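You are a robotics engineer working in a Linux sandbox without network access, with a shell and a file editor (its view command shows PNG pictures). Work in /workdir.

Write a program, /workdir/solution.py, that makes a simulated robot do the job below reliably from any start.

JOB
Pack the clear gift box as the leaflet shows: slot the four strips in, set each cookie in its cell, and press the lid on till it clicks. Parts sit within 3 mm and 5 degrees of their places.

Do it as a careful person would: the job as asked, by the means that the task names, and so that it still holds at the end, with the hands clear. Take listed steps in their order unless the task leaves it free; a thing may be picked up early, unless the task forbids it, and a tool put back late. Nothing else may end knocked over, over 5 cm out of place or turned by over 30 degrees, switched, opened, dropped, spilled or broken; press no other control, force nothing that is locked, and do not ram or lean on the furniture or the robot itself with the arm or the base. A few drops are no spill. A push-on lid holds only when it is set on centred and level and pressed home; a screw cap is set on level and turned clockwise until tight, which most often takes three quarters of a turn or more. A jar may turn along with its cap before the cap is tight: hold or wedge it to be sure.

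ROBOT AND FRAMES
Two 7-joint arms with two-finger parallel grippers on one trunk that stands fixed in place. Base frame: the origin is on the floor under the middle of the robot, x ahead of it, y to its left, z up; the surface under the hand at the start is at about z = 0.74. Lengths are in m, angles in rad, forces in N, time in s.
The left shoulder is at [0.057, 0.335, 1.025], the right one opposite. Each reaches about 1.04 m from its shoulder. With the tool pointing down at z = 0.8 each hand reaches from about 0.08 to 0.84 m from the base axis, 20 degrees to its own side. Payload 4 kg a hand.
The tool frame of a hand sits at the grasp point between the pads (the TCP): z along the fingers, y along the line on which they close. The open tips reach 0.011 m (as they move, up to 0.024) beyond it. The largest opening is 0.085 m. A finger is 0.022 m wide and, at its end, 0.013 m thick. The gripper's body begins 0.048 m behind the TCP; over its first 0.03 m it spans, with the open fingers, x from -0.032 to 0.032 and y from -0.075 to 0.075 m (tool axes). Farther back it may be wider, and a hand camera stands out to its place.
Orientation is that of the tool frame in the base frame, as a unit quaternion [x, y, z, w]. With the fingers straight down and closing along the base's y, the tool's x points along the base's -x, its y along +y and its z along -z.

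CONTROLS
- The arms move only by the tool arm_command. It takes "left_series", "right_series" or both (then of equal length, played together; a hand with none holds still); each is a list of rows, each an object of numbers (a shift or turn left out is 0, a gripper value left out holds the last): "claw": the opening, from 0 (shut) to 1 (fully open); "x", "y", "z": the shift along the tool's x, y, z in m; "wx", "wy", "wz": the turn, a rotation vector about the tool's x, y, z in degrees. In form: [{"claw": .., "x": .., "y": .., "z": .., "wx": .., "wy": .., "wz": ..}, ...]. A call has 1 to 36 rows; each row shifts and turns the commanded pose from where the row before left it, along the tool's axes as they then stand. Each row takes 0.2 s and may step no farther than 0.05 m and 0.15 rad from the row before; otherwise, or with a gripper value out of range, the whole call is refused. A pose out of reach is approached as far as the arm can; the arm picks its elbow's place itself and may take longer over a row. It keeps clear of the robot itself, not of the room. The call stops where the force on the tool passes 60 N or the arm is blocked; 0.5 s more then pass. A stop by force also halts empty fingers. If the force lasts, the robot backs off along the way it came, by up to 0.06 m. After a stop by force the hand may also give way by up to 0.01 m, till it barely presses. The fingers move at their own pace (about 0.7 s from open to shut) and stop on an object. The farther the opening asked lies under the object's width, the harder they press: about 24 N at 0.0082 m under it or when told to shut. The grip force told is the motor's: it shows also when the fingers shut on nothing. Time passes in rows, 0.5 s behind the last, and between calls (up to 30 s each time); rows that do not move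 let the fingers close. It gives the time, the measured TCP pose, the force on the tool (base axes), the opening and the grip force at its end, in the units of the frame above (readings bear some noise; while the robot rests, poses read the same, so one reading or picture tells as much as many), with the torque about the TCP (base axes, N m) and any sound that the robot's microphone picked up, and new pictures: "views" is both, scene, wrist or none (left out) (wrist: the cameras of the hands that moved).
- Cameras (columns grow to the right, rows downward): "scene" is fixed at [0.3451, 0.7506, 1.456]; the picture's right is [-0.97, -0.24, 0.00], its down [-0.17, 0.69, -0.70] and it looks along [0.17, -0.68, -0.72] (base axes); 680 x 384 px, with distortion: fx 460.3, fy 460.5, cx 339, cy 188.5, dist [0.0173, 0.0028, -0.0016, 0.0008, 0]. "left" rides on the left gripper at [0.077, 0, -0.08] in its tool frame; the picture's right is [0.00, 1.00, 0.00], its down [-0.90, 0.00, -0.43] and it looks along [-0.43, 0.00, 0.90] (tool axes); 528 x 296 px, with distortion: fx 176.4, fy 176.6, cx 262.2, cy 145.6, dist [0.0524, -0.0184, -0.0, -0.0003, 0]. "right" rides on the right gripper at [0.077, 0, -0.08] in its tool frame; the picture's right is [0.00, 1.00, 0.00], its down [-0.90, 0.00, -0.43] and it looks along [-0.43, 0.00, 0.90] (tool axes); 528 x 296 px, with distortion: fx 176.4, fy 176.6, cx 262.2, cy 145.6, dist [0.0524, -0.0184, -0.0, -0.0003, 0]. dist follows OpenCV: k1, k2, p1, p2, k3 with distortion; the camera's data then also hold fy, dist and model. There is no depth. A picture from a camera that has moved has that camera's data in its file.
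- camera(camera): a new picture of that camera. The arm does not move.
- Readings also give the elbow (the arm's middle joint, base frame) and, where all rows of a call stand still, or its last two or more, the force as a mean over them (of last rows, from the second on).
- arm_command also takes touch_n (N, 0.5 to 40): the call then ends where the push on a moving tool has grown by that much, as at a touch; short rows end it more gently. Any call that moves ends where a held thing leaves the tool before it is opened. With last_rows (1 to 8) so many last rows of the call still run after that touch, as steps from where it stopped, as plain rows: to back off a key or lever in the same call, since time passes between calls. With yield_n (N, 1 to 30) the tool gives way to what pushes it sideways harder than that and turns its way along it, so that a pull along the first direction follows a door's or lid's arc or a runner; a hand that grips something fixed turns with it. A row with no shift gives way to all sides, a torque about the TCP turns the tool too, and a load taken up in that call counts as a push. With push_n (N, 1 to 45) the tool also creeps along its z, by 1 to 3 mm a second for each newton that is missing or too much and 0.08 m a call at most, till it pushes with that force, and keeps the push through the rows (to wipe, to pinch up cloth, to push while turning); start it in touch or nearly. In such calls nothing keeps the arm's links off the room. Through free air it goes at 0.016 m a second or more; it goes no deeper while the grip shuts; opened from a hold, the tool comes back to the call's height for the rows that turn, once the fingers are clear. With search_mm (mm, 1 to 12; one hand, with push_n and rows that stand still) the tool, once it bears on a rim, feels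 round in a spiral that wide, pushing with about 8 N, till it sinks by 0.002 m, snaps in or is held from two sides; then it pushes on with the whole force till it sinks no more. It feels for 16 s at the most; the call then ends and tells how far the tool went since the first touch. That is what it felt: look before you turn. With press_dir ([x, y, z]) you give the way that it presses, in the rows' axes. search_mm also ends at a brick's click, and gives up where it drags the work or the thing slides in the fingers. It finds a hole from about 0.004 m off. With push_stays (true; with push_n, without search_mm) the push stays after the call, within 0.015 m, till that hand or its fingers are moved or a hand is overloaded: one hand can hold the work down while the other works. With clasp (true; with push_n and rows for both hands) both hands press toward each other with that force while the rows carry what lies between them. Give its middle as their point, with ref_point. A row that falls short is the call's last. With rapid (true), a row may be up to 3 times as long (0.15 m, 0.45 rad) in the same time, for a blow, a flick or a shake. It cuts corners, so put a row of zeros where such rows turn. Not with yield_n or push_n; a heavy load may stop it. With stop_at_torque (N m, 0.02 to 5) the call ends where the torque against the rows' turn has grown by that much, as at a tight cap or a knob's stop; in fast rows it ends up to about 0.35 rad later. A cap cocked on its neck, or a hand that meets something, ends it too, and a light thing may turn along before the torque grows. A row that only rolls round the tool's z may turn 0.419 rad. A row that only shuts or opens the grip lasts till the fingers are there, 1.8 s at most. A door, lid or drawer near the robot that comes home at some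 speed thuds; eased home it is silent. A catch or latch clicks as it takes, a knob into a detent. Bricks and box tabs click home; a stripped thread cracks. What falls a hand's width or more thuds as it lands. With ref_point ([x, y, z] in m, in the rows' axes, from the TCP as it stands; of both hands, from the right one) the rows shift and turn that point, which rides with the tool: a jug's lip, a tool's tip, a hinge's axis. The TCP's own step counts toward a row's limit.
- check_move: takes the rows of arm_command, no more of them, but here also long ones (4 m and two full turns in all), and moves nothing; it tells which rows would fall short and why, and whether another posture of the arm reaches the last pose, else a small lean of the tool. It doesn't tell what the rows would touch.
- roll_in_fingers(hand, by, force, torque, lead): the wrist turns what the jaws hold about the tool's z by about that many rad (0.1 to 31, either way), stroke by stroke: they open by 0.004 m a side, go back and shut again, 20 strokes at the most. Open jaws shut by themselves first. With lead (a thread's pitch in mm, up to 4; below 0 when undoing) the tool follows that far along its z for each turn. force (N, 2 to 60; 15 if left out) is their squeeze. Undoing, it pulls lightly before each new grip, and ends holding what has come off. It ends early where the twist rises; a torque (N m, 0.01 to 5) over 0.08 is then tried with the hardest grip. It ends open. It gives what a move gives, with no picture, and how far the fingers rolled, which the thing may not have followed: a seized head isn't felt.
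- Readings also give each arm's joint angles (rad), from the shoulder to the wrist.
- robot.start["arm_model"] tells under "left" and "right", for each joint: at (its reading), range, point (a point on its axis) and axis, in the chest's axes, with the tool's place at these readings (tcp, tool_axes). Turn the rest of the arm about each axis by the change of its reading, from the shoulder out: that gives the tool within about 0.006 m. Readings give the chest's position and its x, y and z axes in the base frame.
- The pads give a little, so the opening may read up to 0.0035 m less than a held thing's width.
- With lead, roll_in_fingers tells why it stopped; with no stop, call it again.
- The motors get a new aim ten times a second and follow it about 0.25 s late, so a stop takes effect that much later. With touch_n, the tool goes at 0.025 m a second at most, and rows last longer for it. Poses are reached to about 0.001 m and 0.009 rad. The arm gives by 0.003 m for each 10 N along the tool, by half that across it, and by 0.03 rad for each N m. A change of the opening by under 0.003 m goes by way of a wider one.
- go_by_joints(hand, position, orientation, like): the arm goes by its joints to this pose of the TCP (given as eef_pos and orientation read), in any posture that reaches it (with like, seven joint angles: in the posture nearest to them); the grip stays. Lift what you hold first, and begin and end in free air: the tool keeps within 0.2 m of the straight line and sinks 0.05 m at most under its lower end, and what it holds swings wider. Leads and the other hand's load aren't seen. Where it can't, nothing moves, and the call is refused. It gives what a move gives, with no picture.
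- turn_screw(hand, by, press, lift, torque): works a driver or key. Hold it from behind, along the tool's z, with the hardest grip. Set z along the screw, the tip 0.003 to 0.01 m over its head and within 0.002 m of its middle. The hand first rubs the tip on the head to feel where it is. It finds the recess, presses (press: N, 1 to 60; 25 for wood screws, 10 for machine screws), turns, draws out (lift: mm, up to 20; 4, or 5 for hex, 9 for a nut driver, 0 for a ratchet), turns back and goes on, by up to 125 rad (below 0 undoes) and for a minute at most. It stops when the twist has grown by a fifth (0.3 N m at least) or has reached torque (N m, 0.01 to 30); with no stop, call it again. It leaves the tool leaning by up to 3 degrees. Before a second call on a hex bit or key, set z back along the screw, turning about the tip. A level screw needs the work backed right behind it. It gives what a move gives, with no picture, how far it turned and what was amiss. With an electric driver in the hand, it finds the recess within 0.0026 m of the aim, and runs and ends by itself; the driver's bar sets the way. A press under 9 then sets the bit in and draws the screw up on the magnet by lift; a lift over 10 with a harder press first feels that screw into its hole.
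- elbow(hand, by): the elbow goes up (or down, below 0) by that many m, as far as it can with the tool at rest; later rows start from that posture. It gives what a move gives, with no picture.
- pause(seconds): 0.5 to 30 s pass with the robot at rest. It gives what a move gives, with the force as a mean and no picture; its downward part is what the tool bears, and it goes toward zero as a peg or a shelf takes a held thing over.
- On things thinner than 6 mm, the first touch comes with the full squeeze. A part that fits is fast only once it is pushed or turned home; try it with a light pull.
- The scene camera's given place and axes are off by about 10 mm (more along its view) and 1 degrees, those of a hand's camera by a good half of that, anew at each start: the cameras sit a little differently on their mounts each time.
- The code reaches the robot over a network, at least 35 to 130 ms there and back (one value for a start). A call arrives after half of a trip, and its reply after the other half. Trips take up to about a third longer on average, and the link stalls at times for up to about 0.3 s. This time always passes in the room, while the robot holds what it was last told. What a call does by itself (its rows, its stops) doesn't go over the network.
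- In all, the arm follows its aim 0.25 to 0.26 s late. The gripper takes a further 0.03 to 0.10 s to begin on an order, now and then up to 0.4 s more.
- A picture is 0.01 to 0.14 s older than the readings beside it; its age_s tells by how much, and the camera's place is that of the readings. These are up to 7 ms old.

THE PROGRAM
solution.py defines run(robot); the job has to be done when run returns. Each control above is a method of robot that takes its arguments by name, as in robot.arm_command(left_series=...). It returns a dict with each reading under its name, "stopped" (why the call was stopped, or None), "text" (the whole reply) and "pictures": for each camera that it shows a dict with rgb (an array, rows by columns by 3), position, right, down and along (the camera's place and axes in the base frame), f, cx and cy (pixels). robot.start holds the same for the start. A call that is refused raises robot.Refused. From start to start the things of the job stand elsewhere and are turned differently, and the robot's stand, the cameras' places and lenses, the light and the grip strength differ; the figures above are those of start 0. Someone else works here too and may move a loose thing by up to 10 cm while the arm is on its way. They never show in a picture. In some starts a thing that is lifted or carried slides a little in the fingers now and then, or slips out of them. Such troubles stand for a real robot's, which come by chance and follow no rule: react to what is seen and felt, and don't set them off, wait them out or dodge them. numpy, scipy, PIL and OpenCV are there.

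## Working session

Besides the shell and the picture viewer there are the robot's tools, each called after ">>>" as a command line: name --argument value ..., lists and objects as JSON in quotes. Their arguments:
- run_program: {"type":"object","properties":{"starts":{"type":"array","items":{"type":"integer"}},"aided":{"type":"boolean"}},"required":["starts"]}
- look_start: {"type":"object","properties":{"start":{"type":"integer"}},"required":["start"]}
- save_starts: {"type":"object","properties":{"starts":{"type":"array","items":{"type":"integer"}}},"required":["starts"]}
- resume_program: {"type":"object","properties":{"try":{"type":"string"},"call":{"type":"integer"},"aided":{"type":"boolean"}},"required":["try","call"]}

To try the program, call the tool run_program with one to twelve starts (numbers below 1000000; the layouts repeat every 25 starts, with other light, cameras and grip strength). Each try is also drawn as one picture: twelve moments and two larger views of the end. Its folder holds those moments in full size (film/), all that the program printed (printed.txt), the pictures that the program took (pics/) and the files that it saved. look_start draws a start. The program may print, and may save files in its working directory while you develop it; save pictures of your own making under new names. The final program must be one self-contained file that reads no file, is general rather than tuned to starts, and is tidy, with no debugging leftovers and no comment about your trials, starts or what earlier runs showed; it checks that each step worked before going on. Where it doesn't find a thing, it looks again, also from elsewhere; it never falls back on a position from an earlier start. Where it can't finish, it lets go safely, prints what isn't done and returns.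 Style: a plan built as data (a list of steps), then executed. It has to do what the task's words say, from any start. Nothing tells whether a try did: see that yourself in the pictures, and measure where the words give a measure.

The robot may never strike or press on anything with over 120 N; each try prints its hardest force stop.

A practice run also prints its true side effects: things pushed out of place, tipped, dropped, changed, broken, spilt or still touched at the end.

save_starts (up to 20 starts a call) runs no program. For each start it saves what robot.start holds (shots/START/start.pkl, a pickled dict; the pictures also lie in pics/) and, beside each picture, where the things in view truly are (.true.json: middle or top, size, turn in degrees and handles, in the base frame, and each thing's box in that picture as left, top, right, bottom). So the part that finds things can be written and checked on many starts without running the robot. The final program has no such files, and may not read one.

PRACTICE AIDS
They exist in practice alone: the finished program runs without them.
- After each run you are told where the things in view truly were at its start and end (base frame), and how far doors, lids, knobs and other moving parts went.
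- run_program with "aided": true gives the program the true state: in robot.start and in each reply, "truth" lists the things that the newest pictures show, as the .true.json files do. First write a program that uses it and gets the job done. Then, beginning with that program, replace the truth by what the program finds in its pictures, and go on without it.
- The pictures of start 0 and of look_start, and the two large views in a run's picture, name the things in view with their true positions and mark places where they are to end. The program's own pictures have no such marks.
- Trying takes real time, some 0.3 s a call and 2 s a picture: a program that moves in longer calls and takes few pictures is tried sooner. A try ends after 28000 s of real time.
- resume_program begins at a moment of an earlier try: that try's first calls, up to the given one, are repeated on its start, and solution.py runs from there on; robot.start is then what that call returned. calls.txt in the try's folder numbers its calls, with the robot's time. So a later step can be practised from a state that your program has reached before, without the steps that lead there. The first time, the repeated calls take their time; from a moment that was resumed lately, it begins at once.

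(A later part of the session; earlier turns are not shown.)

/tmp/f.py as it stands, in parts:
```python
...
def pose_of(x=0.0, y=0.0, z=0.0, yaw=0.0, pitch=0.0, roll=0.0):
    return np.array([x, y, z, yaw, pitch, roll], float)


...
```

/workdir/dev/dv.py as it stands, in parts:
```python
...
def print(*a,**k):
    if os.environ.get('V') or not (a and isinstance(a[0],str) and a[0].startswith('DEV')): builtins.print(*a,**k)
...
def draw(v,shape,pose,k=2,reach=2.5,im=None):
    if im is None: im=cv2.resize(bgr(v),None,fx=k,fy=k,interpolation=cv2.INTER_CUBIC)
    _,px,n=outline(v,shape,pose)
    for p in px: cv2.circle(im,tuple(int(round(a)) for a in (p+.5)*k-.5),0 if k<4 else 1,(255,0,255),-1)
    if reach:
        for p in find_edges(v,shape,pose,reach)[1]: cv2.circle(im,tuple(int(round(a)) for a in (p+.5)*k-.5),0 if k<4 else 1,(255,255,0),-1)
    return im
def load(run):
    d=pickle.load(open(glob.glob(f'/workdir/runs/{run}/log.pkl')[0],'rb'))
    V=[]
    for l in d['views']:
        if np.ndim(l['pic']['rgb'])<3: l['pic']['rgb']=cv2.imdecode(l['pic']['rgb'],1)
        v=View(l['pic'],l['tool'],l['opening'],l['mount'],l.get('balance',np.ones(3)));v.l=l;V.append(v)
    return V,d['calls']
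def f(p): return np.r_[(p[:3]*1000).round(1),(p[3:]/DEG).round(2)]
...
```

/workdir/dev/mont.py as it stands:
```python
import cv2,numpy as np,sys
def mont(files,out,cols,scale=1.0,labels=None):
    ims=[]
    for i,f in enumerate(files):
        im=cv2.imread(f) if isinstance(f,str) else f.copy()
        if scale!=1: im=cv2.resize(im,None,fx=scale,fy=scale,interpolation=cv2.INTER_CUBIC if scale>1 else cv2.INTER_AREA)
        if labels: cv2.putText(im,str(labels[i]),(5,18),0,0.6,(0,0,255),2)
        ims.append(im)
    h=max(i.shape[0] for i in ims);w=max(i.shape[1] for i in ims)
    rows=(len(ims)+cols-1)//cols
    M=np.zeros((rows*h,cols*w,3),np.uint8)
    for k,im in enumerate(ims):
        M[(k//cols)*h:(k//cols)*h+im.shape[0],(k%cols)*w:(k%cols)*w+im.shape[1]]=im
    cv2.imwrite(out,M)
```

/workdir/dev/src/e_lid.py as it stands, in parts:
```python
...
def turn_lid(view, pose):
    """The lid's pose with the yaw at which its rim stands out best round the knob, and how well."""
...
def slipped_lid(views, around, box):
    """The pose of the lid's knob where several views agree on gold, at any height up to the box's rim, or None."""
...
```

```bash
cd /workdir/dev; cat src/a_core.py
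```

```text
"""Pack the clear gift box: slot in four strips, set nine cookies, press on the lid.

A pose is [x, y, z, yaw, pitch, roll] in metres and radians.  For a hand, zero angles mean fingers
straight down with the camera behind them (toward -x); positive pitch points the fingers forward.
"""
from dataclasses import dataclass
from itertools import cycle, product
from typing import Callable

import cv2
import numpy as np
from scipy.ndimage import map_coordinates
from scipy.optimize import least_squares
from scipy.spatial.transform import Rotation

MM = 0.001
DEG = np.pi / 180
QUARTER = np.pi / 2
TABLE = 0.74

# The robot.
TOOL_AXES = np.diag([-1.0, 1.0, -1.0])
CAMERA_PLACE = np.array([-77, 0, 80]) * MM
CAMERA_TILT = 25.5 * DEG
CAMERA_AXES = np.array([[0, np.cos(CAMERA_TILT), np.sin(CAMERA_TILT)],
                        [1, 0, 0],
                        [0, np.sin(CAMERA_TILT), -np.cos(CAMERA_TILT)]])
SHOULDER = np.array([0.06, 0.335, 1.025])
ARM_REACH = (0.255, 0.722)
WRIST_TO_TCP = 0.3095
WRIST_TURN = (5 * DEG, 285 * DEG)
POSTURE = [-0.4, 0.55, -0.7, 1.4, 0.35, 1.4, 1.1]
WIDEST = 85 * MM
TRAVEL = TABLE + 95 * MM
HOVER = TABLE + 66 * MM


class Setback(Exception):
    """A step did not come off and has to be begun afresh."""


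# ---------------------------------------------------------------- poses

def pose_of(x=0.0, y=0.0, z=0.0, yaw=0.0, pitch=0.0, roll=0.0):
    return np.array([x, y, z, yaw, pitch, roll], float)


def axes_of(pose):
    return Rotation.from_euler("ZYX", pose[3:6] * [1, -1, 1]).as_matrix()


def nearest_angle(angle, near, period=2 * np.pi):
    return angle + period * np.round((near - angle) / period)


def pose_from(place, axes, near_yaw=0.0):
    yaw, pitch, roll = Rotation.from_matrix(axes).as_euler("ZYX")
    return np.r_[place, nearest_angle(yaw, near_yaw), -pitch, roll]


def carry(pose, points):
    """Points given in a body's frame, in the frame in which its pose is given."""
    return pose[:3] + np.asarray(points) @ axes_of(pose).T


def local(pose, points):
    return (np.asarray(points) - pose[:3]) @ axes_of(pose)


def compose(first, second):
    return pose_from(carry(first, second[:3]), axes_of(first) @ axes_of(second), first[3] + second[3])


def inverse(pose):
    return pose_from(local(pose, np.zeros(3)), axes_of(pose).T, -pose[3])


def at_height(pose, z):
    return np.r_[pose[:2], z, pose[3:]]


def levelled(pose):
    return pose_of(*pose[:4])


def apart(first, second):
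    return float(np.hypot(*(first[:2] - second[:2])))


def block(*spans):
    """The corners of a block from its spans in x, y and z."""
    return np.array(list(product(*spans)), float)


def lathe(*profile):
    """The corners of a round body from its radii and heights in millimetres."""
    turns = np.linspace(0, 2 * np.pi, 36, endpoint=False)
    return np.array([(radius * np.cos(turn), radius * np.sin(turn), z) for radius, z in profile for turn in turns]) * MM


def fingertip(opening):
    """How far the fingertips reach beyond the TCP at an opening."""
    return np.sqrt((57 * MM) ** 2 - (opening / 2 - 6.5 * MM) ** 2) - 32.9 * MM


# ---------------------------------------------------------------- pictures

class View:
    """A picture of a hand's camera, and the geometry that ties it to the room."""

    def __init__(self, picture, tool, opening, mount, balance):
        self.rgb = cv2.GaussianBlur(np.float32(picture["rgb"] * balance), (0, 0), 0.6)
        self.focal = np.array([picture["f"], picture.get("fy", picture["f"])])
        self.middle = np.array([picture["cx"], picture["cy"]])
        self.distortion = np.array(picture.get("dist", np.zeros(5)))
        self.tool, self.opening = tool, opening
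        self.remount(mount)
        self.clear = self.beside_fingers()

    def remount(self, mount):
        """Place the camera; mount is its shift and turn from the nominal seat on the hand."""
        self.mount = mount
        self.eye = carry(self.tool, CAMERA_PLACE + mount[:3])
        self.axes = axes_of(self.tool) @ Rotation.from_rotvec(mount[3:]).as_matrix() @ CAMERA_AXES

    def slopes(self, points):
        seen = (points - self.eye) @ self.axes
        return seen[..., :2] / np.maximum(seen[..., 2:], 1e-3)

    def pixels(self, points):
        x, y = np.moveaxis(np.clip(self.slopes(points), -1.8, 1.8), -1, 0)
        k1, k2, p1, p2, k3 = self.distortion
        r2 = np.minimum(x * x + y * y, 3.3)
        gain = 1 + r2 * (k1 + r2 * (k2 + r2 * k3))
        bent = [x * gain + 2 * p1 * x * y + p2 * (r2 + 2 * x * x),
                y * gain + 2 * p2 * x * y + p1 * (r2 + 2 * y * y)]
        return np.stack(bent, -1) * self.focal + self.middle

    def beside_fingers(self):
        """A mask of the pixels that the hand's own fingers leave free."""
        mask = np.ones(self.rgb.shape[:2], np.float32)
        inner, tip = self.opening / 2, -fingertip(self.opening)
        parts = [((-12, 12), (0, 14), (0, 40)), ((-14, 14), (1, 19), (36, 62)), ((-13, 13), (10, 33), (45, 62)),
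                 ((-18, 18), (1 - 0.4 * inner / MM, 24), (62, 85)), ((-11, 11), (24, 62), (63, 85))]
        for part, side in product(parts, (1, -1)):
            corners = (block(*part) * MM + [0, inner, tip]) * [1, side, 1]
            hull = cv2.convexHull(np.int32(np.round(self.pixels(carry(self.tool, corners)))))
            cv2.fillConvexPoly(mask, hull, 0)
        mask[:2] = mask[-2:] = mask[:, :2] = mask[:, -2:] = 0
        return mask

    def colours(self, pixels):
        """The colours at pixels, and whether each lies in the free part of the picture."""
        where = [pixels[..., 1], pixels[..., 0]]
        rgb = [map_coordinates(self.rgb[..., k], where, order=1, mode="nearest") for k in range(3)]
        return np.stack(rgb, -1), map_coordinates(self.clear, where, order=0) > 0.5

    def chart(self, pose, half, step):
        """The picture laid on the x-y plane of a pose: colours, free mask and the grid's points."""
        ticks = np.arange(-round(half / step), round(half / step) + 1) * step
        x, y = np.meshgrid(ticks, ticks, indexing="ij")
        points = carry(pose, np.dstack([x, y, 0 * x]))
        pixels = np.float32(self.pixels(points))
        rgb = cv2.remap(self.rgb, pixels, None, cv2.INTER_LINEAR, borderMode=cv2.BORDER_REPLICATE)
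        return rgb, cv2.remap(self.clear, pixels, None, cv2.INTER_NEAREST) > 0.5, points


@dataclass
class Shape:
    """A convex thing: its corners, how its edge stands out, and which of its outline is usable."""
    corners: np.ndarray
    contrast: Callable
    usable: Callable = None


def outline(view, shape, pose):
    """Points of the body along its outline in a view, their pixels and outward normals."""
    slopes = view.slopes(carry(pose, shape.corners))
    ring = cv2.convexHull(np.float32(slopes), returnPoints=False).ravel()
    ring = np.r_[ring, ring[0]]
    run = np.r_[0, np.cumsum(np.linalg.norm(np.diff(slopes[ring], axis=0), axis=1))] * view.focal[0]
    stations = np.linspace(0, run[-1], int(np.clip(run[-1] / 2, 24, 400)), endpoint=False) + 0.5
    points, ahead = (np.stack([np.interp(at, run, axis) for axis in shape.corners[ring].T], -1)
                     for at in (stations, stations + 0.1))
    pixels = view.pixels(carry(pose, points))
    along = view.pixels(carry(pose, ahead)) - pixels
    normals = along[:, ::-1] * [1, -1] / (np.linalg.norm(along, axis=1, keepdims=True) + 1e-12)
    keep = view.colours(pixels)[1]
    if shape.usable:
        keep &= shape.usable(points, local(pose, view.eye))
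    return points[keep], pixels[keep], normals[keep]


def find_edges(view, shape, pose, reach):
    """Search up to reach pixels across the expected outline for the thing's edge."""
    points, pixels, normals = outline(view, shape, pose)
    steps = np.arange(-reach - 1, reach + 1.1, 0.25)
    colours, free = view.colours(pixels[:, None] + steps[:, None] * normals[:, None])
    strength = shape.contrast(colours[:, :-8], colours[:, 8:]) * (free[:, :-8] & free[:, 8:])
    steps, best = steps[4:-4], strength.argmax(1)
    peak = strength.max(1, keepdims=True)
    weights = np.maximum(strength - 0.6 * peak, 0) * (abs(steps - steps[best, None]) < 2) + 1e-12
    edges = pixels + (weights @ steps / weights.sum(1))[:, None] * normals
    found = (peak[:, 0] > 1) & (best > 0) & (best < len(steps) - 1)
    return points[found], edges[found], normals[found], len(points)


def fit(views, shapes, guess, spread, reaches=(8, 4, 2.5), swell=0.0):
    """Fit a pose to the edges of a thing's shapes; gives it and the share of their outline that agrees.

    spread says how far the pose may be from the guess, in the thing's own axes (0: not at all).
    With six more numbers in it, the views' camera mount is fitted as well.
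    swell says by how many pixels the outline may be wider or narrower all round.
    """
    spread = np.array(spread, float)
    loose, mount, pairs = spread > 0, views[0].mount, list(product(views, shapes))

    def pose_at(scaled):
        change = np.zeros(len(spread))
        change[loose] = scaled[1:] * spread[loose]
        if len(change) > 6:
            for view in views:
                view.remount(mount + change[6:])
        return compose(guess, change[:6])

    def misses(scaled):
        pose = pose_at(scaled)
        across = [((view.pixels(carry(pose, points)) - edges) * normals).sum(1)
                  for (view, _), (points, edges, normals, _) in zip(pairs, seen)]
        return np.concatenate(across) + swell * np.tanh(scaled[0])

    scaled = np.zeros(1 + loose.sum())
    for reach in reaches:
        seen = [find_edges(view, shape, pose_at(scaled), reach) for view, shape in pairs]
        scaled = least_squares(lambda s: np.r_[misses(s), 0.3 * s], scaled, f_scale=0.5,
                               loss="soft_l1" if reach > 4 else "cauchy").x
    expected = max(sum(item[3] for item in seen), 20)
    return pose_at(scaled), (abs(misses(scaled)) < 1).sum() / expected


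# ---------------------------------------------------------------- hands

def row_between(before, after):
    shift = local(before, after[:3]) @ TOOL_AXES
    turn = Rotation.from_matrix(axes_of(before).T @ axes_of(after)).as_rotvec() @ TOOL_AXES
    return dict(zip(("x", "y", "z", "wx", "wy", "wz"), np.r_[shift, turn / DEG].tolist()))


def subdivide(corners, step):
    """The poses along straight lines through some corners, a row apart."""
    poses = [corners[0]]
    for corner in corners[1:]:
        change = corner - poses[-1]
        count = max(np.linalg.norm(change[:3]) / step, np.hypot(change[3], np.hypot(*change[4:])) / 0.131, 1e-9)
        poses += list(np.linspace(poses[-1], corner, int(np.ceil(count)) + 1)[1:])
    return poses


@dataclass
class Load:
    """What a hand carries, its pose in the hand, and the hand's pose for setting it back."""
    name: str
    width: float
    held: np.ndarray
    source: np.ndarray


class Hand:
    """One arm: its readings, its moves and its camera."""

    def __init__(self, robot, name):
        self.robot, self.name = robot, name
        self.side = 1 if name == "left" else -1
        self.shoulder = SHOULDER * [1, self.side, 1]
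        self.mount = np.zeros(6)
        self.balance = np.ones(3)
        self.level = 0.0
        self.biases = []
        self.load = None
        self.cramped = False
        self.read(robot.start)
        self.aim = self.pose.copy()

    def read(self, reply):
        place = np.array(reply[self.name + "_eef_pos"]) - [0, 0, self.level]
        axes = Rotation.from_quat(reply[self.name + "_orientation"]).as_matrix() @ TOOL_AXES
        self.pose = pose_from(place, axes, self.bearing(place) + self.side * np.mean(WRIST_TURN))
        self.opening = reply[self.name + "_grip_width"]
        self.force = np.array(reply[self.name + "_wrist_force"])  # DEV
        self.stopped = reply["stopped"]
        self.heard = reply.get("heard") or ""

    def bearing(self, place):
        return np.arctan2(*(place[:2] - self.shoulder[:2])[::-1])

    def turn(self, pose):
        """How far the wrist is turned from the end of its range toward the other end."""
        return self.side * (pose[3] - self.bearing(pose))

    def overreach(self, pose):
        """How much too far from the shoulder the wrist is at a pose; below 0, how much too near."""
        distance = np.linalg.norm(carry(pose, [0, 0, WRIST_TO_TCP]) - self.shoulder)
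        return distance - np.clip(distance, *ARM_REACH)

    def reaches(self, pose):
        return not self.overreach(pose) and WRIST_TURN[0] <= self.turn(pose) <= WRIST_TURN[1]

    def leaning(self, pose):
        """A pose with the hand leant over as far as the reach demands, up to ten degrees."""
        away = self.bearing(pose) - pose[3]
        for _ in range(50):
            pose = pose + np.sign(self.overreach(pose)) * 0.2 * DEG * pose_of(pitch=np.cos(away), roll=np.sin(away))
        return pose

    def within_reach(self, pose):
        """A pose shifted level, toward the shoulder or away from it, as far as the reach demands."""
        away = self.bearing(carry(pose, [0, 0, WRIST_TO_TCP]))
        while self.overreach(pose):
            pose = pose - np.sign(self.overreach(pose)) * MM * pose_of(np.cos(away), np.sin(away))
        return pose

    def yaws(self, place, yaw, period):
        """The yaws alike to one, by a period, that the wrist can take at a place; nearest first."""
        alike = nearest_angle(yaw, self.pose[3], period) + period * np.arange(-48, 49)
        turns = self.side * (alike - self.bearing(place))
        alike = alike[(turns >= WRIST_TURN[0]) & (turns <= WRIST_TURN[1])]
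        return sorted(alike, key=lambda angle: abs(angle - self.pose[3]))

    def facing(self, pose):
        """The pose of a thing whose two ends are alike, turned as suits the wrist best."""
        return compose(pose, pose_of(yaw=self.yaws(pose, pose[3], np.pi)[0] - pose[3]))

    def viewpoint(self, spot, height, yaw, pitch=0.0, roll=0.0):
        """The pose with the camera at a height over a spot, or as near to it as the reach allows."""
        pose = pose_of(*spot[:2], TABLE + height, yaw, pitch, roll)
        return self.within_reach(np.r_[carry(pose, -CAMERA_PLACE), pose[3:]])

    def command(self, rows, **options):
        self.read(self.robot.arm_command(**{self.name + "_series": rows}, **options))

    def move(self, *targets, opening=None, step=0.04, **options):
        """Go through poses in straight lines, easing out at the end; True unless the arm was stopped."""
        poses = subdivide([self.aim, *targets], step)
        poses[1:-1] = [self.within_reach(pose) if pose[2] > TRAVEL - 6 * MM else pose for pose in poses[1:-1]]
        poses = subdivide(poses, 1.2 * step)
        last = poses[-1] - poses[-2]
        tail = min(3 * MM / (np.linalg.norm(last[:3]) + 1e-9), 0.5)
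        poses[-1:] = np.linspace(poses[-1] - tail * last, poses[-1], 7)
        rows = [row_between(before, after) for before, after in zip(poses, poses[1:])]
        if opening is not None:
            rows[0]["claw"] = float(opening / WIDEST)
        for first in range(0, len(rows), 36):
            self.command(rows[first:first + 36], **options)
            if self.stopped:
                break
        self.follow(np.array(poses) if "push_n" not in options else self.pose[None])
        return not self.stopped

    def follow(self, path):
        """Keep track of the pose that the arm aims at, from which the next rows will count."""
        if self.stopped and "row's line" in self.stopped:
            path = np.linspace(path[:-1], path[1:], 30).reshape(-1, 6)
            self.aim = path[np.linalg.norm(path[:, :3] - self.pose[:3], axis=1).argmin()]
        elif self.stopped or np.linalg.norm((self.pose - path[-1])[:3]) > 8 * MM:
            self.aim = self.pose.copy()
        else:
            self.aim = path[-1] + (self.pose - path[-1]) * [0.4, 0.4, 0.4, 0.12, 0.12, 0.12]

    def go(self, *targets, **options):
        for way in (targets, targets[-1:]):
            if not self.move(*way, **options):
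                raise Setback(f"the {self.name} arm was stopped: {self.stopped}")
            if np.linalg.norm((self.pose - targets[-1])[:3]) < 4 * MM:
                return
            print("DEV short", np.round((self.pose - targets[-1])[:3] * 1000, 1))
        self.cramped = True
        raise Setback(f"the {self.name} arm fell short")

    def travel(self, target, **options):
        """Go to a pose by way of the height at which the fingers clear everything."""
        stops = [at_height(self.aim, TRAVEL)] if self.aim[2] < TRAVEL - 5 * MM else []
        stops += [at_height(target, TRAVEL)] if target[2] < TRAVEL - 5 * MM else []
        self.go(*map(self.leaning, stops), target, **options)

    def rise(self):
        if self.aim[2] < TRAVEL - 5 * MM:
            self.go(self.leaning(at_height(self.aim, TRAVEL)), step=0.02)

    def lower(self, pose, z, touch, step=1.5 * MM):
        """Go down over a pose to a height, stopping at a touch; gives how far above it the hand ends."""
        if not self.move(at_height(pose, z), step=step, touch_n=touch) and "row's line" not in self.stopped:
            raise Setback(f"the {self.name} arm was stopped: {self.stopped}")
        return self.pose[2] - z

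    def grip(self, opening):
        self.command([{"claw": float(opening / WIDEST)}])

    def holds(self):
        return self.load is not None and abs(self.opening - self.load.width) < min(self.load.width / 2, 5 * MM)

    def check_load(self):
        if not self.holds():
            raise Setback(f"the {self.load.name} is not between the fingers")

    def close_on(self, name, pose, width):
        self.grip(0)
        print("DEV grip", name, f(compose(inverse(self.aim), pose)), self.opening, self.force)
        self.load = Load(name, width, compose(inverse(self.aim), pose), self.aim.copy())
        self.check_load()

    def take(self, name, pose, width, grasp):
        """Come down on a thing at a pose, close the fingers on it and lift it."""
        gap = self.lower(grasp, grasp[2], touch=3, step=4 * MM)
        if gap > 1.5 * MM:
            gap = self.lower(grasp, grasp[2], touch=3)
        if gap > 5 * MM:
            raise Setback(f"the fingers met something beside the {name}")
        self.close_on(name, pose, width)
        self.rise()

    def drag(self, top, way, opening, turn, **options):
        """Lay the fingertips on a thing's top and slide it along a way, with the hand at a turn to that way."""
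        yaw = self.yaws(top, np.arctan2(way[1], way[0]) + turn, np.pi)[0]
        start = pose_of(*top[:2], top[2] + fingertip(opening), yaw)
        self.travel(self.leaning(at_height(start, max(start[2] + 12 * MM, HOVER))), opening=opening)
        start = self.leaning(start)
        gap = self.lower(start, start[2] - 7 * MM, touch=2, step=MM) - 7 * MM
        print("DEV slide", f(np.r_[way[:2], np.zeros(4)])[:2], round(gap * 1000, 1), self.stopped is not None)
        if self.stopped and gap < 5 * MM:
            pressed = self.aim - pose_of(z=0.8 * MM)
            self.move(pressed, pressed + pose_of(*way[:2]), step=MM, **options)
            print("DEV slid", f(self.pose - pressed), self.force, self.stopped)
        self.go(self.aim + pose_of(z=6 * MM), step=2 * MM)

    def release(self, opening):
        self.load = None
        self.grip(opening)
        self.rise()

    def put_back(self):
        """Set the load down where it was taken from."""
        source = self.load.source
        for _ in range(3):
            self.travel(self.leaning(at_height(source, source[2] + 30 * MM)))
            if self.lower(source, source[2] - 2 * MM, touch=4, step=3 * MM) < 9 * MM:
                break
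        self.release(self.opening + 12 * MM)

    def back_off(self):
        """After a setback: get clear, with open fingers unless they still carry their load."""
        if not self.holds():
            self.release(min(self.opening + 10 * MM, WIDEST))
        self.rise()
        if self.cramped:
            self.move(self.within_reach(at_height(self.aim, TABLE + 0.24)))
            self.take_posture()

    def look(self):
        picture = self.robot.camera(camera=self.name)["pictures"][self.name]
        given = np.array([picture["right"], picture["down"], picture["along"]]).T
        tool = pose_from(self.pose[:3], given @ CAMERA_AXES.T, self.pose[3])
        self.biases.append(picture["position"] - carry(tool, CAMERA_PLACE) - [0, 0, self.level])
        tool[:3] += (self.biases[-1] - np.mean(self.biases, axis=0)) / 2
        return View(picture, tool, self.opening, self.mount, self.balance)

    def look_down(self, spot, height, opening=WIDEST):
        """A view from straight above a spot, with the least turn of the wrist that gets there."""
        poses = [self.viewpoint(spot, height, yaw, pitch * DEG)
                 for pitch in (-10, -20, -30) for yaw in self.yaws(spot, self.pose[3], 15 * DEG)]
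        poses = [pose for pose in poses if self.reaches(pose)]
        self.travel(min(poses, key=lambda pose: round(apart(carry(pose, CAMERA_PLACE), spot), 3)),
                    opening=None if self.load else opening)
        return self.look()

    def take_posture(self):
        self.cramped = False
        pose = pose_of(0.52, self.side * 0.33, 1.0, self.side * QUARTER, -15 * DEG)
        turned = Rotation.from_matrix(axes_of(pose) @ TOOL_AXES).as_quat()
        self.read(self.robot.go_by_joints(hand=self.name, position=pose[:3].tolist(),
                                          orientation=turned.tolist(), like=POSTURE))
        self.aim = self.pose.copy()

    def park(self):
        pose = pose_of(0.36, self.side * 0.49 + 0.03, 1.0, self.side * QUARTER)
        if apart(self.pose, pose) > 0.02:
            self.travel(pose)
```

```bash
cd /workdir/dev; cat src/g_plan.py src/b_box.py; cat liddrop.py mkld.py ld.py wrap.py; cat mkfinal.py
```

```text
# ---------------------------------------------------------------- the plan

@dataclass
class Step:
    title: str
    action: Callable
    arguments: tuple = ()


STRIPS = [("near strip, notches up", True, QUARTER, 1), ("far strip, notches up", True, QUARTER, -1),
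          ("left strip, notches down", False, 0.0, 1), ("right strip, notches down", False, 0.0, -1)]
CELLS = [("white", (0, 0)),
         *(("yellow", cell) for cell in ((1, 0), (0, 1), (-1, 0), (0, -1))),
         *(("brown", cell) for cell in ((1, 1), (-1, 1), (1, -1), (-1, -1)))]
ATTEMPTS = 5

PLAN = [
    Step("bring the arms into posture", Packer.take_postures),
    *(Step(f"measure the {name} camera on the box", Packer.calibrate, (name,)) for name in ("right", "left")),
    *(step for name, up, turn, side in STRIPS for step in (
        Step(f"slot in the {name}", Packer.slot_strip, (up, turn, side)),
        Step(f"press down the {name}", Packer.press_strip, (turn, side)))),
    *(step for kind, cell in CELLS for step in (
        Step(f"set a {kind} cookie in cell {cell}", Packer.set_cookie, (kind, cell)),
        Step(f"centre the cookie in cell {cell}", Packer.centre_cookies, (1.7 * MM, (kind, cell))))),
    Step("check all cookies", Packer.centre_cookies, (2 * MM, *CELLS)),
    Step("press the lid on", Packer.press_lid),
    Step("check the lid", Packer.check_lid),
]


def carry_out(packer, step, failures):
    """Do one step, beginning it afresh after each setback; False if it cannot be done."""
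    for attempt in range(ATTEMPTS):
        try:
            if attempt:
                packer.hand.back_off()
            step.action(packer, *step.arguments)
            return True
        except failures as failure:
            print(f"{step.title}: {failure}")
    return False


def run(robot):
    packer, failures, steps = Packer(robot), (Setback, robot.Refused), list(PLAN)
    while steps and carry_out(packer, steps[0], failures):
        print("DEV done", steps[0].title)
        steps.pop(0)
    if steps:
        carry_out(packer, Step("take the hands away", Packer.withdraw), failures)
    print("Not done: " + "; ".join(step.title for step in steps) if steps else "The box is packed and shut.")
# ---------------------------------------------------------------- the box

FLOOR = TABLE + 4 * MM
FLOOR_HALF = 77.2 * MM
FLOOR_TINT = np.array([1.04, 1.01, 0.95])
RIM = TABLE + 36 * MM
GROOVE = 26.6 * MM
CELL = 53.3 * MM


def floor_edge(points, eye):
    """The floor's edge shows between the ribs, and only from inside its wall."""
    size = abs(points[:, :2])
    along = size.min(1)
    facing = (np.sign(points[:, :2]) * eye[:2])[np.arange(len(points)), size.argmax(1)]
    return (abs(along - GROOVE) > 13 * MM) & (along < 69 * MM) & (facing < 64 * MM)


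def white_on_table(inside, outside):
    plausible = (outside[..., 1] > 0.3 * inside[..., 1]) & (inside[..., 2] > 0.7 * inside[..., 0])
    return (inside - outside)[..., 0] / 14 * plausible


BOX = Shape(block((-FLOOR_HALF, FLOOR_HALF), (-FLOOR_HALF, FLOOR_HALF), (0,)), white_on_table, floor_edge)


def along_line(chart, offset, step):
    """At each point of a chart, its mean along a line that passes at an offset in x or in y."""
    length, axis = round(0.14 / step), abs(offset[:2]).argmax()
    return cv2.blur(np.roll(chart, -round(offset[axis] / step), axis), (length, 2) if axis == 0 else (2, length))


def spot_box(view, around, near_yaw, strips, half=0.3):
    """The pose at which a square of the floor's size is whiter than all round it, and red at its strips."""
    step, best = 2.5 * MM, (0.0, None)
    margin = round((FLOOR_HALF + 13 * MM) / step)
    for yaw in near_yaw + np.arange(-45, 45, 3) * DEG:
        rgb, free, points = view.chart(pose_of(*around[:2], FLOOR, yaw), half, step)
        white, sides = np.log(rgb.min(2) + 20), []
        for axis, sign in product((0, 1), (1, -1)):
            rise = np.clip(np.roll(white, sign * 8, axis) - white, -0.3, 0.3) * free
            sides.append(along_line(rise, sign * margin * step * np.eye(2)[axis], step))
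        score = np.maximum(np.min(sides, 0) + np.mean(sides, 0), 0)
        if strips:
            rgb, free, _ = view.chart(pose_of(*around[:2], FLOOR + 18 * MM, yaw), half, step)
            red = np.clip(redness(rgb), 0, 0.25) * free
            score += len(strips) * np.min([along_line(red, strip.corners.mean(0), step) for strip in strips], 0)
        score = score[margin:-margin, margin:-margin]
        index = np.unravel_index(score.argmax(), score.shape)
        if score[index] > best[0]:
            best = score[index], pose_of(*points[margin:, margin:][index], yaw)
    if best[1] is None:
        return None
    pose, agreement = fit([view], [BOX, *strips], best[1], [0.01, 0.01, 0.01, 0.1, 0, 0])
    print("DEV spot", round(best[0], 2), len(outline(view, BOX, pose)[0]), round(agreement, 2))
    return at_height(pose, FLOOR) if agreement > 0.6 and len(outline(view, BOX, pose)[0]) > 35 else None


def in_box(box, places, margin=10 * MM):
    return abs(local(box, places)[..., :2]).max(-1) < FLOOR_HALF + margin


def fit_box(view, guess, strips):
    """The box's pose by its floor, with the strips that are in it as a guide; None if they disagree."""
    fits = [fit([view], [BOX, *strips], guess, [0.01, 0.01, 0, 0.1, 0, 0], reaches)
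            for reaches in ((8, 4, 2.5), (30, 15, 6, 2.5))]
    pose, agreement = max(fits, key=lambda item: item[1])
    pose = fit([view], [BOX], pose, [0.003, 0.003, 0, 0.02, 0, 0], (2.5,))[0]
    print("DEV box", np.round((pose - guess)[:4] * 1000, 1), *[round(item[1], 2) for item in fits], round(agreement, 2))
    return pose if agreement > 0.7 else None


def white_balance(views, box):
    """The gains for red, green and blue that give the box's white floor its proper tint."""
    charts = [view.chart(box, 60 * MM, 5 * MM) for view in views]
    floor = np.median(np.vstack([rgb[free] for rgb, free, _ in charts]), axis=0)
    return FLOOR_TINT * floor.mean() / floor


def calibrate(hand, box):
    """Find the camera's seat on the hand and its colour cast from views of the box; gives the box's true pose."""
    views = []
    for turn, height, pitch, roll in [(20, 0.21, 5, 0), (60, 0.17, -22, 0), (100, 0.17, 0, 22),
                                      (130, 0.25, 5, 0), (160, 0.17, -10, -22), (200, 0.17, 8, 0),
                                      (240, 0.21, -22, 0)]:
        yaw = hand.bearing(box) + hand.side * turn * DEG
        spot = carry(pose_of(*box[:3], yaw), [-0.015 - 0.001 * max(pitch + 22, 0), 0, 0])
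        hand.travel(hand.viewpoint(spot, height, yaw, pitch * DEG, roll * DEG))
        views.append(hand.look())
    box, agreement = fit(views, [BOX], box, [0.02, 0.02, 0.002, 0.1, 0, 0] + [0.01] * 3 + [0.015] * 3,
                         reaches=(45, 30, 18, 9, 4, 2.5), swell=1.3)
    print("DEV calib", hand.name, (box * 1000).round(1), (views[0].mount * 1000).round(1), round(agreement, 2))
    if agreement < 0.75:
        raise Setback("the views of the box disagree")
    hand.mount = views[0].mount
    hand.balance = hand.balance * white_balance(views, box)
    print("DEV balance", hand.balance)
    hand.level += box[2] - FLOOR
    hand.pose[2] -= box[2] - FLOOR
    hand.aim[2] -= box[2] - FLOOR
    return at_height(box, FLOOR)




# ---- experiment: let go of the lid at chosen places, then recover it
def _experiment(robot):
    p = Packer(robot)
    p.left.mount = np.array(MOUNT) * MM; p.left.balance = np.array(BALANCE); p.left.level = -0.0002
    p.box = at_height(np.array(BOXPOSE) * MM, FLOOR)
    p.strips = [slotted(t, s) for t in (QUARTER, 0.0) for s in (1, -1)]
    fails = (Setback, robot.Refused)
    p.right.park()
    p.see_box()
    for share, turn in DROPS:
        p.pick_lid()
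        h = p.left
        start = h.aim.copy()
        end = pose_of(*p.box[:2], TRAVEL, h.yaws(p.box, p.box[3], QUARTER)[0])
        h.go(start + share * (end - start) + pose_of(yaw=turn * DEG))
        h.load = None
        h.grip(45 * MM)
        print("DROP", share, turn)
        if (share, turn) == DROPS[-1]:
            break
        try:
            p.retrieve_lid()
            p.see_box()
        except fails as e:
            print("FAIL", e)
            return
    print("END", carry_out(p, PLAN[-2], fails), carry_out(p, PLAN[-1], fails))
run = _experiment
import sys,re,glob
run,drops=sys.argv[1],sys.argv[2]
t=open(f'/workdir/runs/{run}/dev.txt').read()
m=re.findall(r'calib left \[([^\]]*)\] \[([^\]]*)\]\s*\S+\n\s*\d+ balance \[([^\]]*)\]',t)[-1]
L=lambda s:[float(x) for x in s.split()]
src=''.join(open(f).read() for f in sorted(glob.glob('src/*.py')))
open('../solution.py','w').write(src+f'\nBOXPOSE={L(m[0])}\nMOUNT={L(m[1])}\nBALANCE={L(m[2])}\nDROPS={drops}\n'+open('liddrop.py').read()+open('wrap.py').read())
print(re.findall(r'(\d+) done check all',t))
from dv import *
import re
for run in sys.argv[1:]:
    V,C=load(run); lines=open(f'/workdir/runs/{run}/dev.txt').read().splitlines()
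    first=next((i for i,l in enumerate(lines) if 'DROP' in l),len(lines)); print('==',run)
    best=None
    for l in lines[first:]+['0 x']:
        w=l.split()
        if w[1]=='knob':
            if best is None or float(w[-1])>float(best.split()[-1]): best=l
            continue
        if best:
            n=int(best.split()[0]); T=[t for _,_,r in C[n-6:n] for t in (r.get('truth') or []) if 'lid' in t['name']]
            print(re.sub(' +',' ',best),'TRUE',(T[-1]['centre'],T[-1]['tilt']) if T else None); best=None
        if w[1] not in ('box','x','stands','held','spot','HEARD','lid','done','grip','shut'): print(re.sub(' +',' ',l)[:110])


# ---- development wrapper: logs every call and view
import pickle as _pickle, traceback as _traceback, builtins as _b
np.set_printoptions(precision=4, suppress=True, linewidth=200)
_run = run
_VIEWS, _CALLS, _LINES = [], [], []
def print(*a):
    line = " ".join(map(str, a))
    _LINES.append(f"{len(_CALLS):3d} " + line.replace("DEV ", ""))
    if not line.startswith("DEV") and "dropped" not in line:
        _b.print(len(_CALLS), line[-60:])
_look = Hand.look
def _logged_look(self):
    view = _look(self)
    rep = _CALLS[-1][2]
    _VIEWS.append(dict(n=len(_CALLS), hand=self.name, tool=view.tool.copy(), opening=view.opening, mount=view.mount.copy(), balance=self.balance.copy(),
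                       pic=rep["pictures"][self.name], truth=rep.get("truth"),
                       where=[f.name for f in _traceback.extract_stack()[-6:-1]]))
    return view
Hand.look = _logged_look
class _Robot:
    def __init__(self, robot):
        self._robot, self.start, self.Refused = robot, robot.start, robot.Refused
    def __getattr__(self, name):
        def call(**kw):
            rep = getattr(self._robot, name)(**kw)
            _CALLS.append((name, kw, rep))
            if rep.get("heard"): print("DEV HEARD", rep["heard"])
            return rep
        return call
def run(robot):
    try:
        _run(_Robot(robot))
    finally:
        open("dev.txt", "w").write("\n".join(_LINES) + "\n")
        for v in _VIEWS: v["pic"] = dict(v["pic"], rgb=cv2.imencode(".png", np.uint8(v["pic"]["rgb"]))[1])
        _pickle.dump(dict(views=_VIEWS, calls=[(n, k, {a: b for a, b in r.items() if a != "pictures"}) for n, k, r in _CALLS]), open("log.pkl", "wb"))
import glob, re, ast, sys, builtins
text = "".join(open(n).read() for n in sorted(glob.glob("src/*.py")))
lines = [l for l in text.split("\n") if 'print("DEV' not in l and "# DEV" not in l]
text = re.sub(r"\n{4,}", "\n\n\n", "\n".join(lines)).rstrip() + "\n"
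text = re.sub(r"(\w+), agreement = (fit\(.*\))  # ONLYPOSE", r"\1 = \2[0]", text)
out = sys.argv[1] if len(sys.argv) > 1 else "../solution.py"
open(out, "w").write(text)
tree = ast.parse(text)
loads = {n.id for n in ast.walk(tree) if isinstance(n, ast.Name) and isinstance(n.ctx, ast.Load)} | {n.attr for n in ast.walk(tree) if isinstance(n, ast.Attribute) and isinstance(n.ctx, ast.Load)}
stores = {n.id for n in ast.walk(tree) if isinstance(n, ast.Name) and isinstance(n.ctx, ast.Store)} | {n.arg for n in ast.walk(tree) if isinstance(n, ast.arg)} | {n.name for n in ast.walk(tree) if isinstance(n, (ast.FunctionDef, ast.ClassDef, ast.ExceptHandler))} | {(a.asname or a.name) for n in ast.walk(tree) if isinstance(n, (ast.Import, ast.ImportFrom)) for a in n.names}
print("undefined", {n.id for n in ast.walk(tree) if isinstance(n, ast.Name) and isinstance(n.ctx, ast.Load)} - stores - set(dir(builtins)))
print("never read", (stores | {n.attr for n in ast.walk(tree) if isinstance(n, ast.Attribute) and isinstance(n.ctx, ast.Store)}) - loads)
for fn in ast.walk(tree):
    if isinstance(fn, ast.FunctionDef):
        st = {n.id for n in ast.walk(fn) if isinstance(n, ast.Name) and isinstance(n.ctx, ast.Store)} | {a.arg for a in fn.args.args}
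        ld = {n.id for n in ast.walk(fn) if isinstance(n, ast.Name) and isinstance(n.ctx, ast.Load)}
        if st - ld - {"_", "self"}: print("unused in", fn.name, st - ld - {"_", "self"})
print(len(text.split("\n")), "lines; over 120:", sum(len(l) > 120 for l in text.split("\n")), "max", max(map(len, text.split("\n"))))
```

View /workdir/start0/pics/000_scene.png

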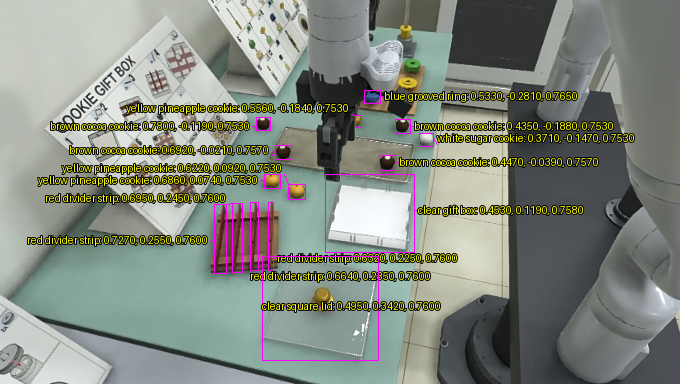

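```bash
cd /workdir/dev; cat dv.py; ls ../runs/056_start228 ../runs/055_start528; cat ../runs/055_start528/printed.txt; python ld.py 056_start228; cat p522.py; cat whites.py; cat lastpics.py
```

```text
import sys,glob,pickle,time
src=''.join(open(f).read() for f in sorted(glob.glob('/workdir/dev/src/*.py')))
import builtins,os
def print(*a,**k):
    if os.environ.get('V') or not (a and isinstance(a[0],str) and a[0].startswith('DEV')): builtins.print(*a,**k)
exec(compile(src,'src','exec'))
from mont import mont
np.set_printoptions(precision=4,suppress=True,linewidth=200)
def oldview(l,mount=np.zeros(6)):
    pic=l['pic'];given=np.array([pic['right'],pic['down'],pic['along']]).T
    tool=pose_from(l['p'],given@CAMERA_AXES.T)
    tool[:3]=pic['position']-axes_of(tool)@CAMERA_PLACE
    return View(pic,tool,l['w'],mount)
def oldmount(y):
    return np.r_[CAMERA_AXES@y[:3],CAMERA_AXES@y[3:6]]
def bgr(v): return np.uint8(np.clip(v.rgb[:,:,::-1],0,255)).copy()
def draw(v,shape,pose,k=2,reach=2.5,im=None):
    if im is None: im=cv2.resize(bgr(v),None,fx=k,fy=k,interpolation=cv2.INTER_CUBIC)
    _,px,n=outline(v,shape,pose)
    for p in px: cv2.circle(im,tuple(int(round(a)) for a in (p+.5)*k-.5),0 if k<4 else 1,(255,0,255),-1)
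    if reach:
        for p in find_edges(v,shape,pose,reach)[1]: cv2.circle(im,tuple(int(round(a)) for a in (p+.5)*k-.5),0 if k<4 else 1,(255,255,0),-1)
    return im
def load(run):
    d=pickle.load(open(glob.glob(f'/workdir/runs/{run}/log.pkl')[0],'rb'))
    V=[]
    for l in d['views']:
        if np.ndim(l['pic']['rgb'])<3: l['pic']['rgb']=cv2.imdecode(l['pic']['rgb'],1)
        v=View(l['pic'],l['tool'],l['opening'],l['mount'],l.get('balance',np.ones(3)));v.l=l;V.append(v)
    return V,d['calls']
def f(p): return np.r_[(p[:3]*1000).round(1),(p[3:]/DEG).round(2)]
def calls(C,a,b,hand='left'):
    prev=None
    for i,(n,k,r) in enumerate(C):
        if hand+'_eef_pos' not in r: 
            if a<=i+1<=b: print(i+1,n)
            continue
        R=Rotation.from_quat(r[hand+'_orientation']).as_matrix();p=np.array(r[hand+'_eef_pos'])
        if a<=i+1<=b and prev is not None:
            q,Q=prev[0].copy(),prev[1].copy()
            for row in k.get(hand+'_series',[]):
                q=q+Q@[row.get(c,0) for c in 'xyz'];Q=Q@Rotation.from_rotvec(np.radians([row.get(c,0) for c in('wx','wy','wz')])).as_matrix()
            print(i+1,n,len(k.get(hand+'_series',[])),'t',r['time'],'p',(p*1000).round(1),'asked',((q-prev[0])*1000).round(1),'err',((p-q)*1000).round(1),np.degrees(Rotation.from_matrix(R@Q.T).as_rotvec()).round(2),'F',r[hand+'_wrist_force'],r[hand+'_wrist_torque'],r[hand+'_grip_width'],(r['stopped'] or '')[:40])
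        prev=p,R
def moves(C,skip=0.0015):
    """print whenever a truth entry appears at a place not seen before"""
    seen={}
    for i,(n,k,r) in enumerate(C):
        for t in r.get('truth') or []:
            c=np.array(t['centre']);L=seen.setdefault(t['name'],[])
            if not any(np.linalg.norm(c-o)<skip for o in L):
                if i>8 and any(w in t['name'] for w in('cookie','strip','box','lid')): print(i+1,t['name'][:12],t['centre'],t['yaw'],t['tilt'],end=' | ')
                L.append(c)
    print()
../runs/055_start528:
calls.txt
film
film.png
pics
printed.txt
solution.py

../runs/056_start228:
calls.txt
dev.txt
film
film.png
log.pkl
pics
printed.txt
solution.py
slot in the far strip, notches up: the left arm was stopped: stopped in row 7 (left hand): the held thing left the tool; the commanded pose is now the measured one
press the lid on: the left arm was stopped: stopped in row 10 (left hand): the held thing left the tool; the commanded pose is now the measured one
press the lid on: the lid is no longer where it was seen
press the lid on: the lid is no longer where it was seen
press the lid on: no lid was found
press the lid on: no lid was found
Not done: press the lid on; check the lid
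== 056_start228
 18 DROP 0.35 0
 24 knob [521.5 266.8 769.4 0. -4. -14.4] 0.203 0.9 TRUE ([0.523, 0.27, 0.78], 14)
 44 DROP 0.45 20
 50 knob [511.3 253.5 773.4 0. -3.8 -11.5] 0.211 0.85 TRUE ([0.512, 0.256, 0.785], 13)
 70 DROP 0.55 0
 76 knob [508.6 240.1 775.7 0. -4.1 -15.2] 0.219 0.85 TRUE ([0.51, 0.244, 0.787], 17)
 96 DROP 0.65 30
102 knob [504.9 215.8 780.3 0. -1.6 -5.6] 0.211 0.91 TRUE ([0.505, 0.218, 0.791], 8)
from dv import *
from jv import jview
import glob
R='/workdir/runs/045_start522/pics/'
S=[slotted(t,s) for t in (QUARTER,0.0) for s in (1,-1)]
v=jview(R+'371_left.png'); fs=sorted(glob.glob(R+'*.png'))
for n in ('369_left','371_left'):
    v=jview(R+n+'.png'); box=spot_box(v,v.eye,15*DEG,S)
    if box is None: print(n,None); continue
    box=fit([v],[BOX,*S],box,[.01,.01,.01,.1,.02,.02])[0]
    print(n,'box',box[:3].round(4),round(box[3]/DEG,1))
    for kind,cell in CELLS:
        seat=compose(box,pose_of(*np.array(cell)*CELL)); c,a=fit_cookie(v,kind,seat)
        c=fit([v],[BOXED_COOKIES[kind]],c,[0.002,0.002,0,0,0,0],(3,2.5))[0]
        print('  ',kind,cell,'%.1f mm  %.2f'%(apart(c,seat)*1000,a))
ims=[cv2.imread(R+n+'.png') for n in ('369_left','385_left')]
R2='/workdir/runs/045_start513/pics/'
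print([f[-12:] for f in sorted(glob.glob(R2+'*.png'))][22:34])
f=sorted(glob.glob(R2+'*.png'))
g=[x for x in f if 60<int(x.split('/')[-1][:3])<80 and 'left' in x][:2]
cv2.imwrite('m1.png',np.vstack([np.hstack(ims),np.hstack([cv2.imread(x) for x in g])])); print(g)
import sys,glob,importlib
from dv import *
from jv import jview
# white cookie against its eight neighbours (true places known), in the last picture before the lid
D=importlib.import_module(sys.argv[2]).D
for s,(b,S,W,Y,B,L) in D.items():
    f=[f for f in sorted(glob.glob(f'/workdir/runs/{sys.argv[1]}_start{s}/pics/*.png')) if 'scene' not in f]
    for g in f[::-1][4:12]:
        v=jview(g); off=[]
        for kind,G in (('yellow',Y),('brown',B)):
            for p in G:
                t=pose_of(p[0]*MM,p[1]*MM,FLOOR); c,a=fit_cookie(v,kind,t)
                if a>0.5: off.append(c[:2]-t[:2])
        if len(off)>=6: break
    off=np.mean(off,0); t=pose_of(b[0]*MM+off[0],b[1]*MM+off[1],FLOOR)
    c,a=fit_cookie(v,'white',t); c=fit([v],[BOXED_COOKIES['white']],c,[0.002,0.002,0,0,0,0],(3,2.5))[0]
    print(s,g[-13:],'measured %.1f mm (agreement %.2f)'%(apart(c,t)*1000,a),'true',None if not W else round(float(np.hypot(W[0][0]-b[0],W[0][1]-b[1])),1))
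import sys,glob,cv2,numpy as np,json
from dv import *
from jv import jview
# montage of the last box picture before the lid and the very last picture
import importlib
D=importlib.import_module(sys.argv[2]).D
tiles=[]
for s,(b,*_) in D.items():
    fs=sorted(glob.glob(f'/workdir/runs/{sys.argv[1]}_start{s}/pics/*.png'))
    fs=[f for f in fs if 'scene' not in f]
    box=pose_of(b[0]*MM,b[1]*MM,TABLE+18*MM,b[2]*DEG)
    pair=[]
    for f in (fs[-5],fs[-1]):
        v=jview(f); rgb,_,_=v.chart(box,0.1,0.001)
        t=np.uint8(np.clip(rgb,0,255))[...,::-1].copy(); cv2.putText(t,str(s),(3,14),0,0.5,(0,0,0),2); pair.append(t)
    tiles.append(np.hstack(pair))
cv2.imwrite('m1.png',np.vstack([np.hstack(tiles[i:i+3]) for i in range(0,12,3)]))
```

```bash
cd /workdir/dev; cat > ly.py <<'EOF'
from dv import *
V,C=load('056_start228')
R=[v for v in V if 'retrieve_lid' in v.l['where']]
print(len(R),[v.l['n'] for v in R])
import re
box=None
for i in range(0,len(R),3):
    views=R[i:i+3]
    T=[t for v in views for t in (v.l['truth'] or [])]
    lid=[t for t in T if 'lid' in t['name']][-1]; b=[t for t in T if 'box' in t['name']][-1]
    box=pose_of(*b['centre'][:2],FLOOR,b['yaw']*DEG)
    print('TRUE',lid['centre'],lid['yaw'],lid['tilt'],'box',b['centre'],b['yaw'])
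    knob=slipped_lid(views,pose_of(*lid['centre']),box)
    print(f(knob))
    for v in views:
        p,s=turn_lid(v,knob); print('   ',f(p),round(s,2))
        q,a=fit(views,[LID,KNOB],p,[0.003,0.003,0.003,0.05,0.05,0.05],(8,4,2.5)); print('      ',f(q),round(a,2))
    ims=[draw(v,LID,q,2,0) for v in views]
    cv2.imwrite(f'ly{i//3}.png',np.vstack(ims))
cv2.imwrite('m1.png',cv2.resize(np.hstack([cv2.imread(f'ly{i}.png') for i in range(len(R)//3)]),None,fx=0.45,fy=0.45,interpolation=cv2.INTER_AREA))
EOF
python ly.py
```

```text
12 [20, 22, 24, 46, 48, 50, 72, 74, 76, 98, 100, 102]
TRUE [0.523, 0.27, 0.78] -17.0 14 box [0.485, 0.148, 0.758] -92.0
[521.5  266.8  769.4    0.    -4.02 -14.47]
    [521.5  266.8  769.4  -17.41   0.59 -15.  ] 0.95
       [522.   267.6  772.3  -17.16  -0.05 -13.89] 0.72
    [521.5  266.8  769.4  -17.41   0.59 -15.  ] 1.0
       [522.   267.6  772.3  -17.16  -0.05 -13.89] 0.72
    [521.5  266.8  769.4  -18.86   0.98 -14.98] 0.98
       [522.   267.6  772.3  -17.16  -0.05 -13.89] 0.72
TRUE [0.512, 0.256, 0.785] 2.0 13 box [0.485, 0.148, 0.758] -92.0
[511.3  253.6  773.4    0.    -3.77 -11.43]
    [511.3  253.6  773.4    2.95  -4.36 -11.22] 0.94
       [511.8  253.4  777.1    2.28  -4.93 -11.99] 0.65
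    [511.3  253.6  773.4    1.47  -4.06 -11.33] 1.0
       [511.8  253.4  777.1    2.28  -4.92 -12.  ] 0.65
    [511.3  253.6  773.4    1.47  -4.06 -11.33] 1.0
       [511.8  253.4  777.1    2.28  -4.92 -12.  ] 0.65
TRUE [0.51, 0.244, 0.787] -7.0 17 box [0.485, 0.148, 0.758] -92.0
[508.6  240.1  775.7   -0.    -4.11 -15.24]
    [508.6  240.1  775.7   -7.24  -2.12 -15.63] 1.0
       [509.3  240.3  779.2   -6.56  -2.78 -16.27] 0.74
    [508.6  240.1  775.7   -7.24  -2.12 -15.63] 1.0
       [509.3  240.3  779.2   -6.56  -2.78 -16.27] 0.74
    [508.6  240.1  775.7   -5.79  -2.52 -15.58] 0.96
       [509.3  240.3  779.2   -6.56  -2.77 -16.27] 0.74
TRUE [0.505, 0.218, 0.791] 28.0 8 box [0.485, 0.147, 0.758] -92.0
[504.9  215.8  780.3   -0.    -1.61  -5.62]
    [504.9  215.8  780.3   28.43  -4.09  -4.18] 0.93
       [504.9  216.6  782.7   28.49  -5.95  -5.07] 0.61
    [504.9  215.8  780.3   31.43  -4.3   -3.96] 0.79
       [504.9  216.6  782.7   28.49  -5.94  -5.05] 0.6
    [504.9  215.8  780.3   25.43  -3.87  -4.39] 0.92
       [504.9  216.6  782.7   28.49  -5.95  -5.07] 0.61
```

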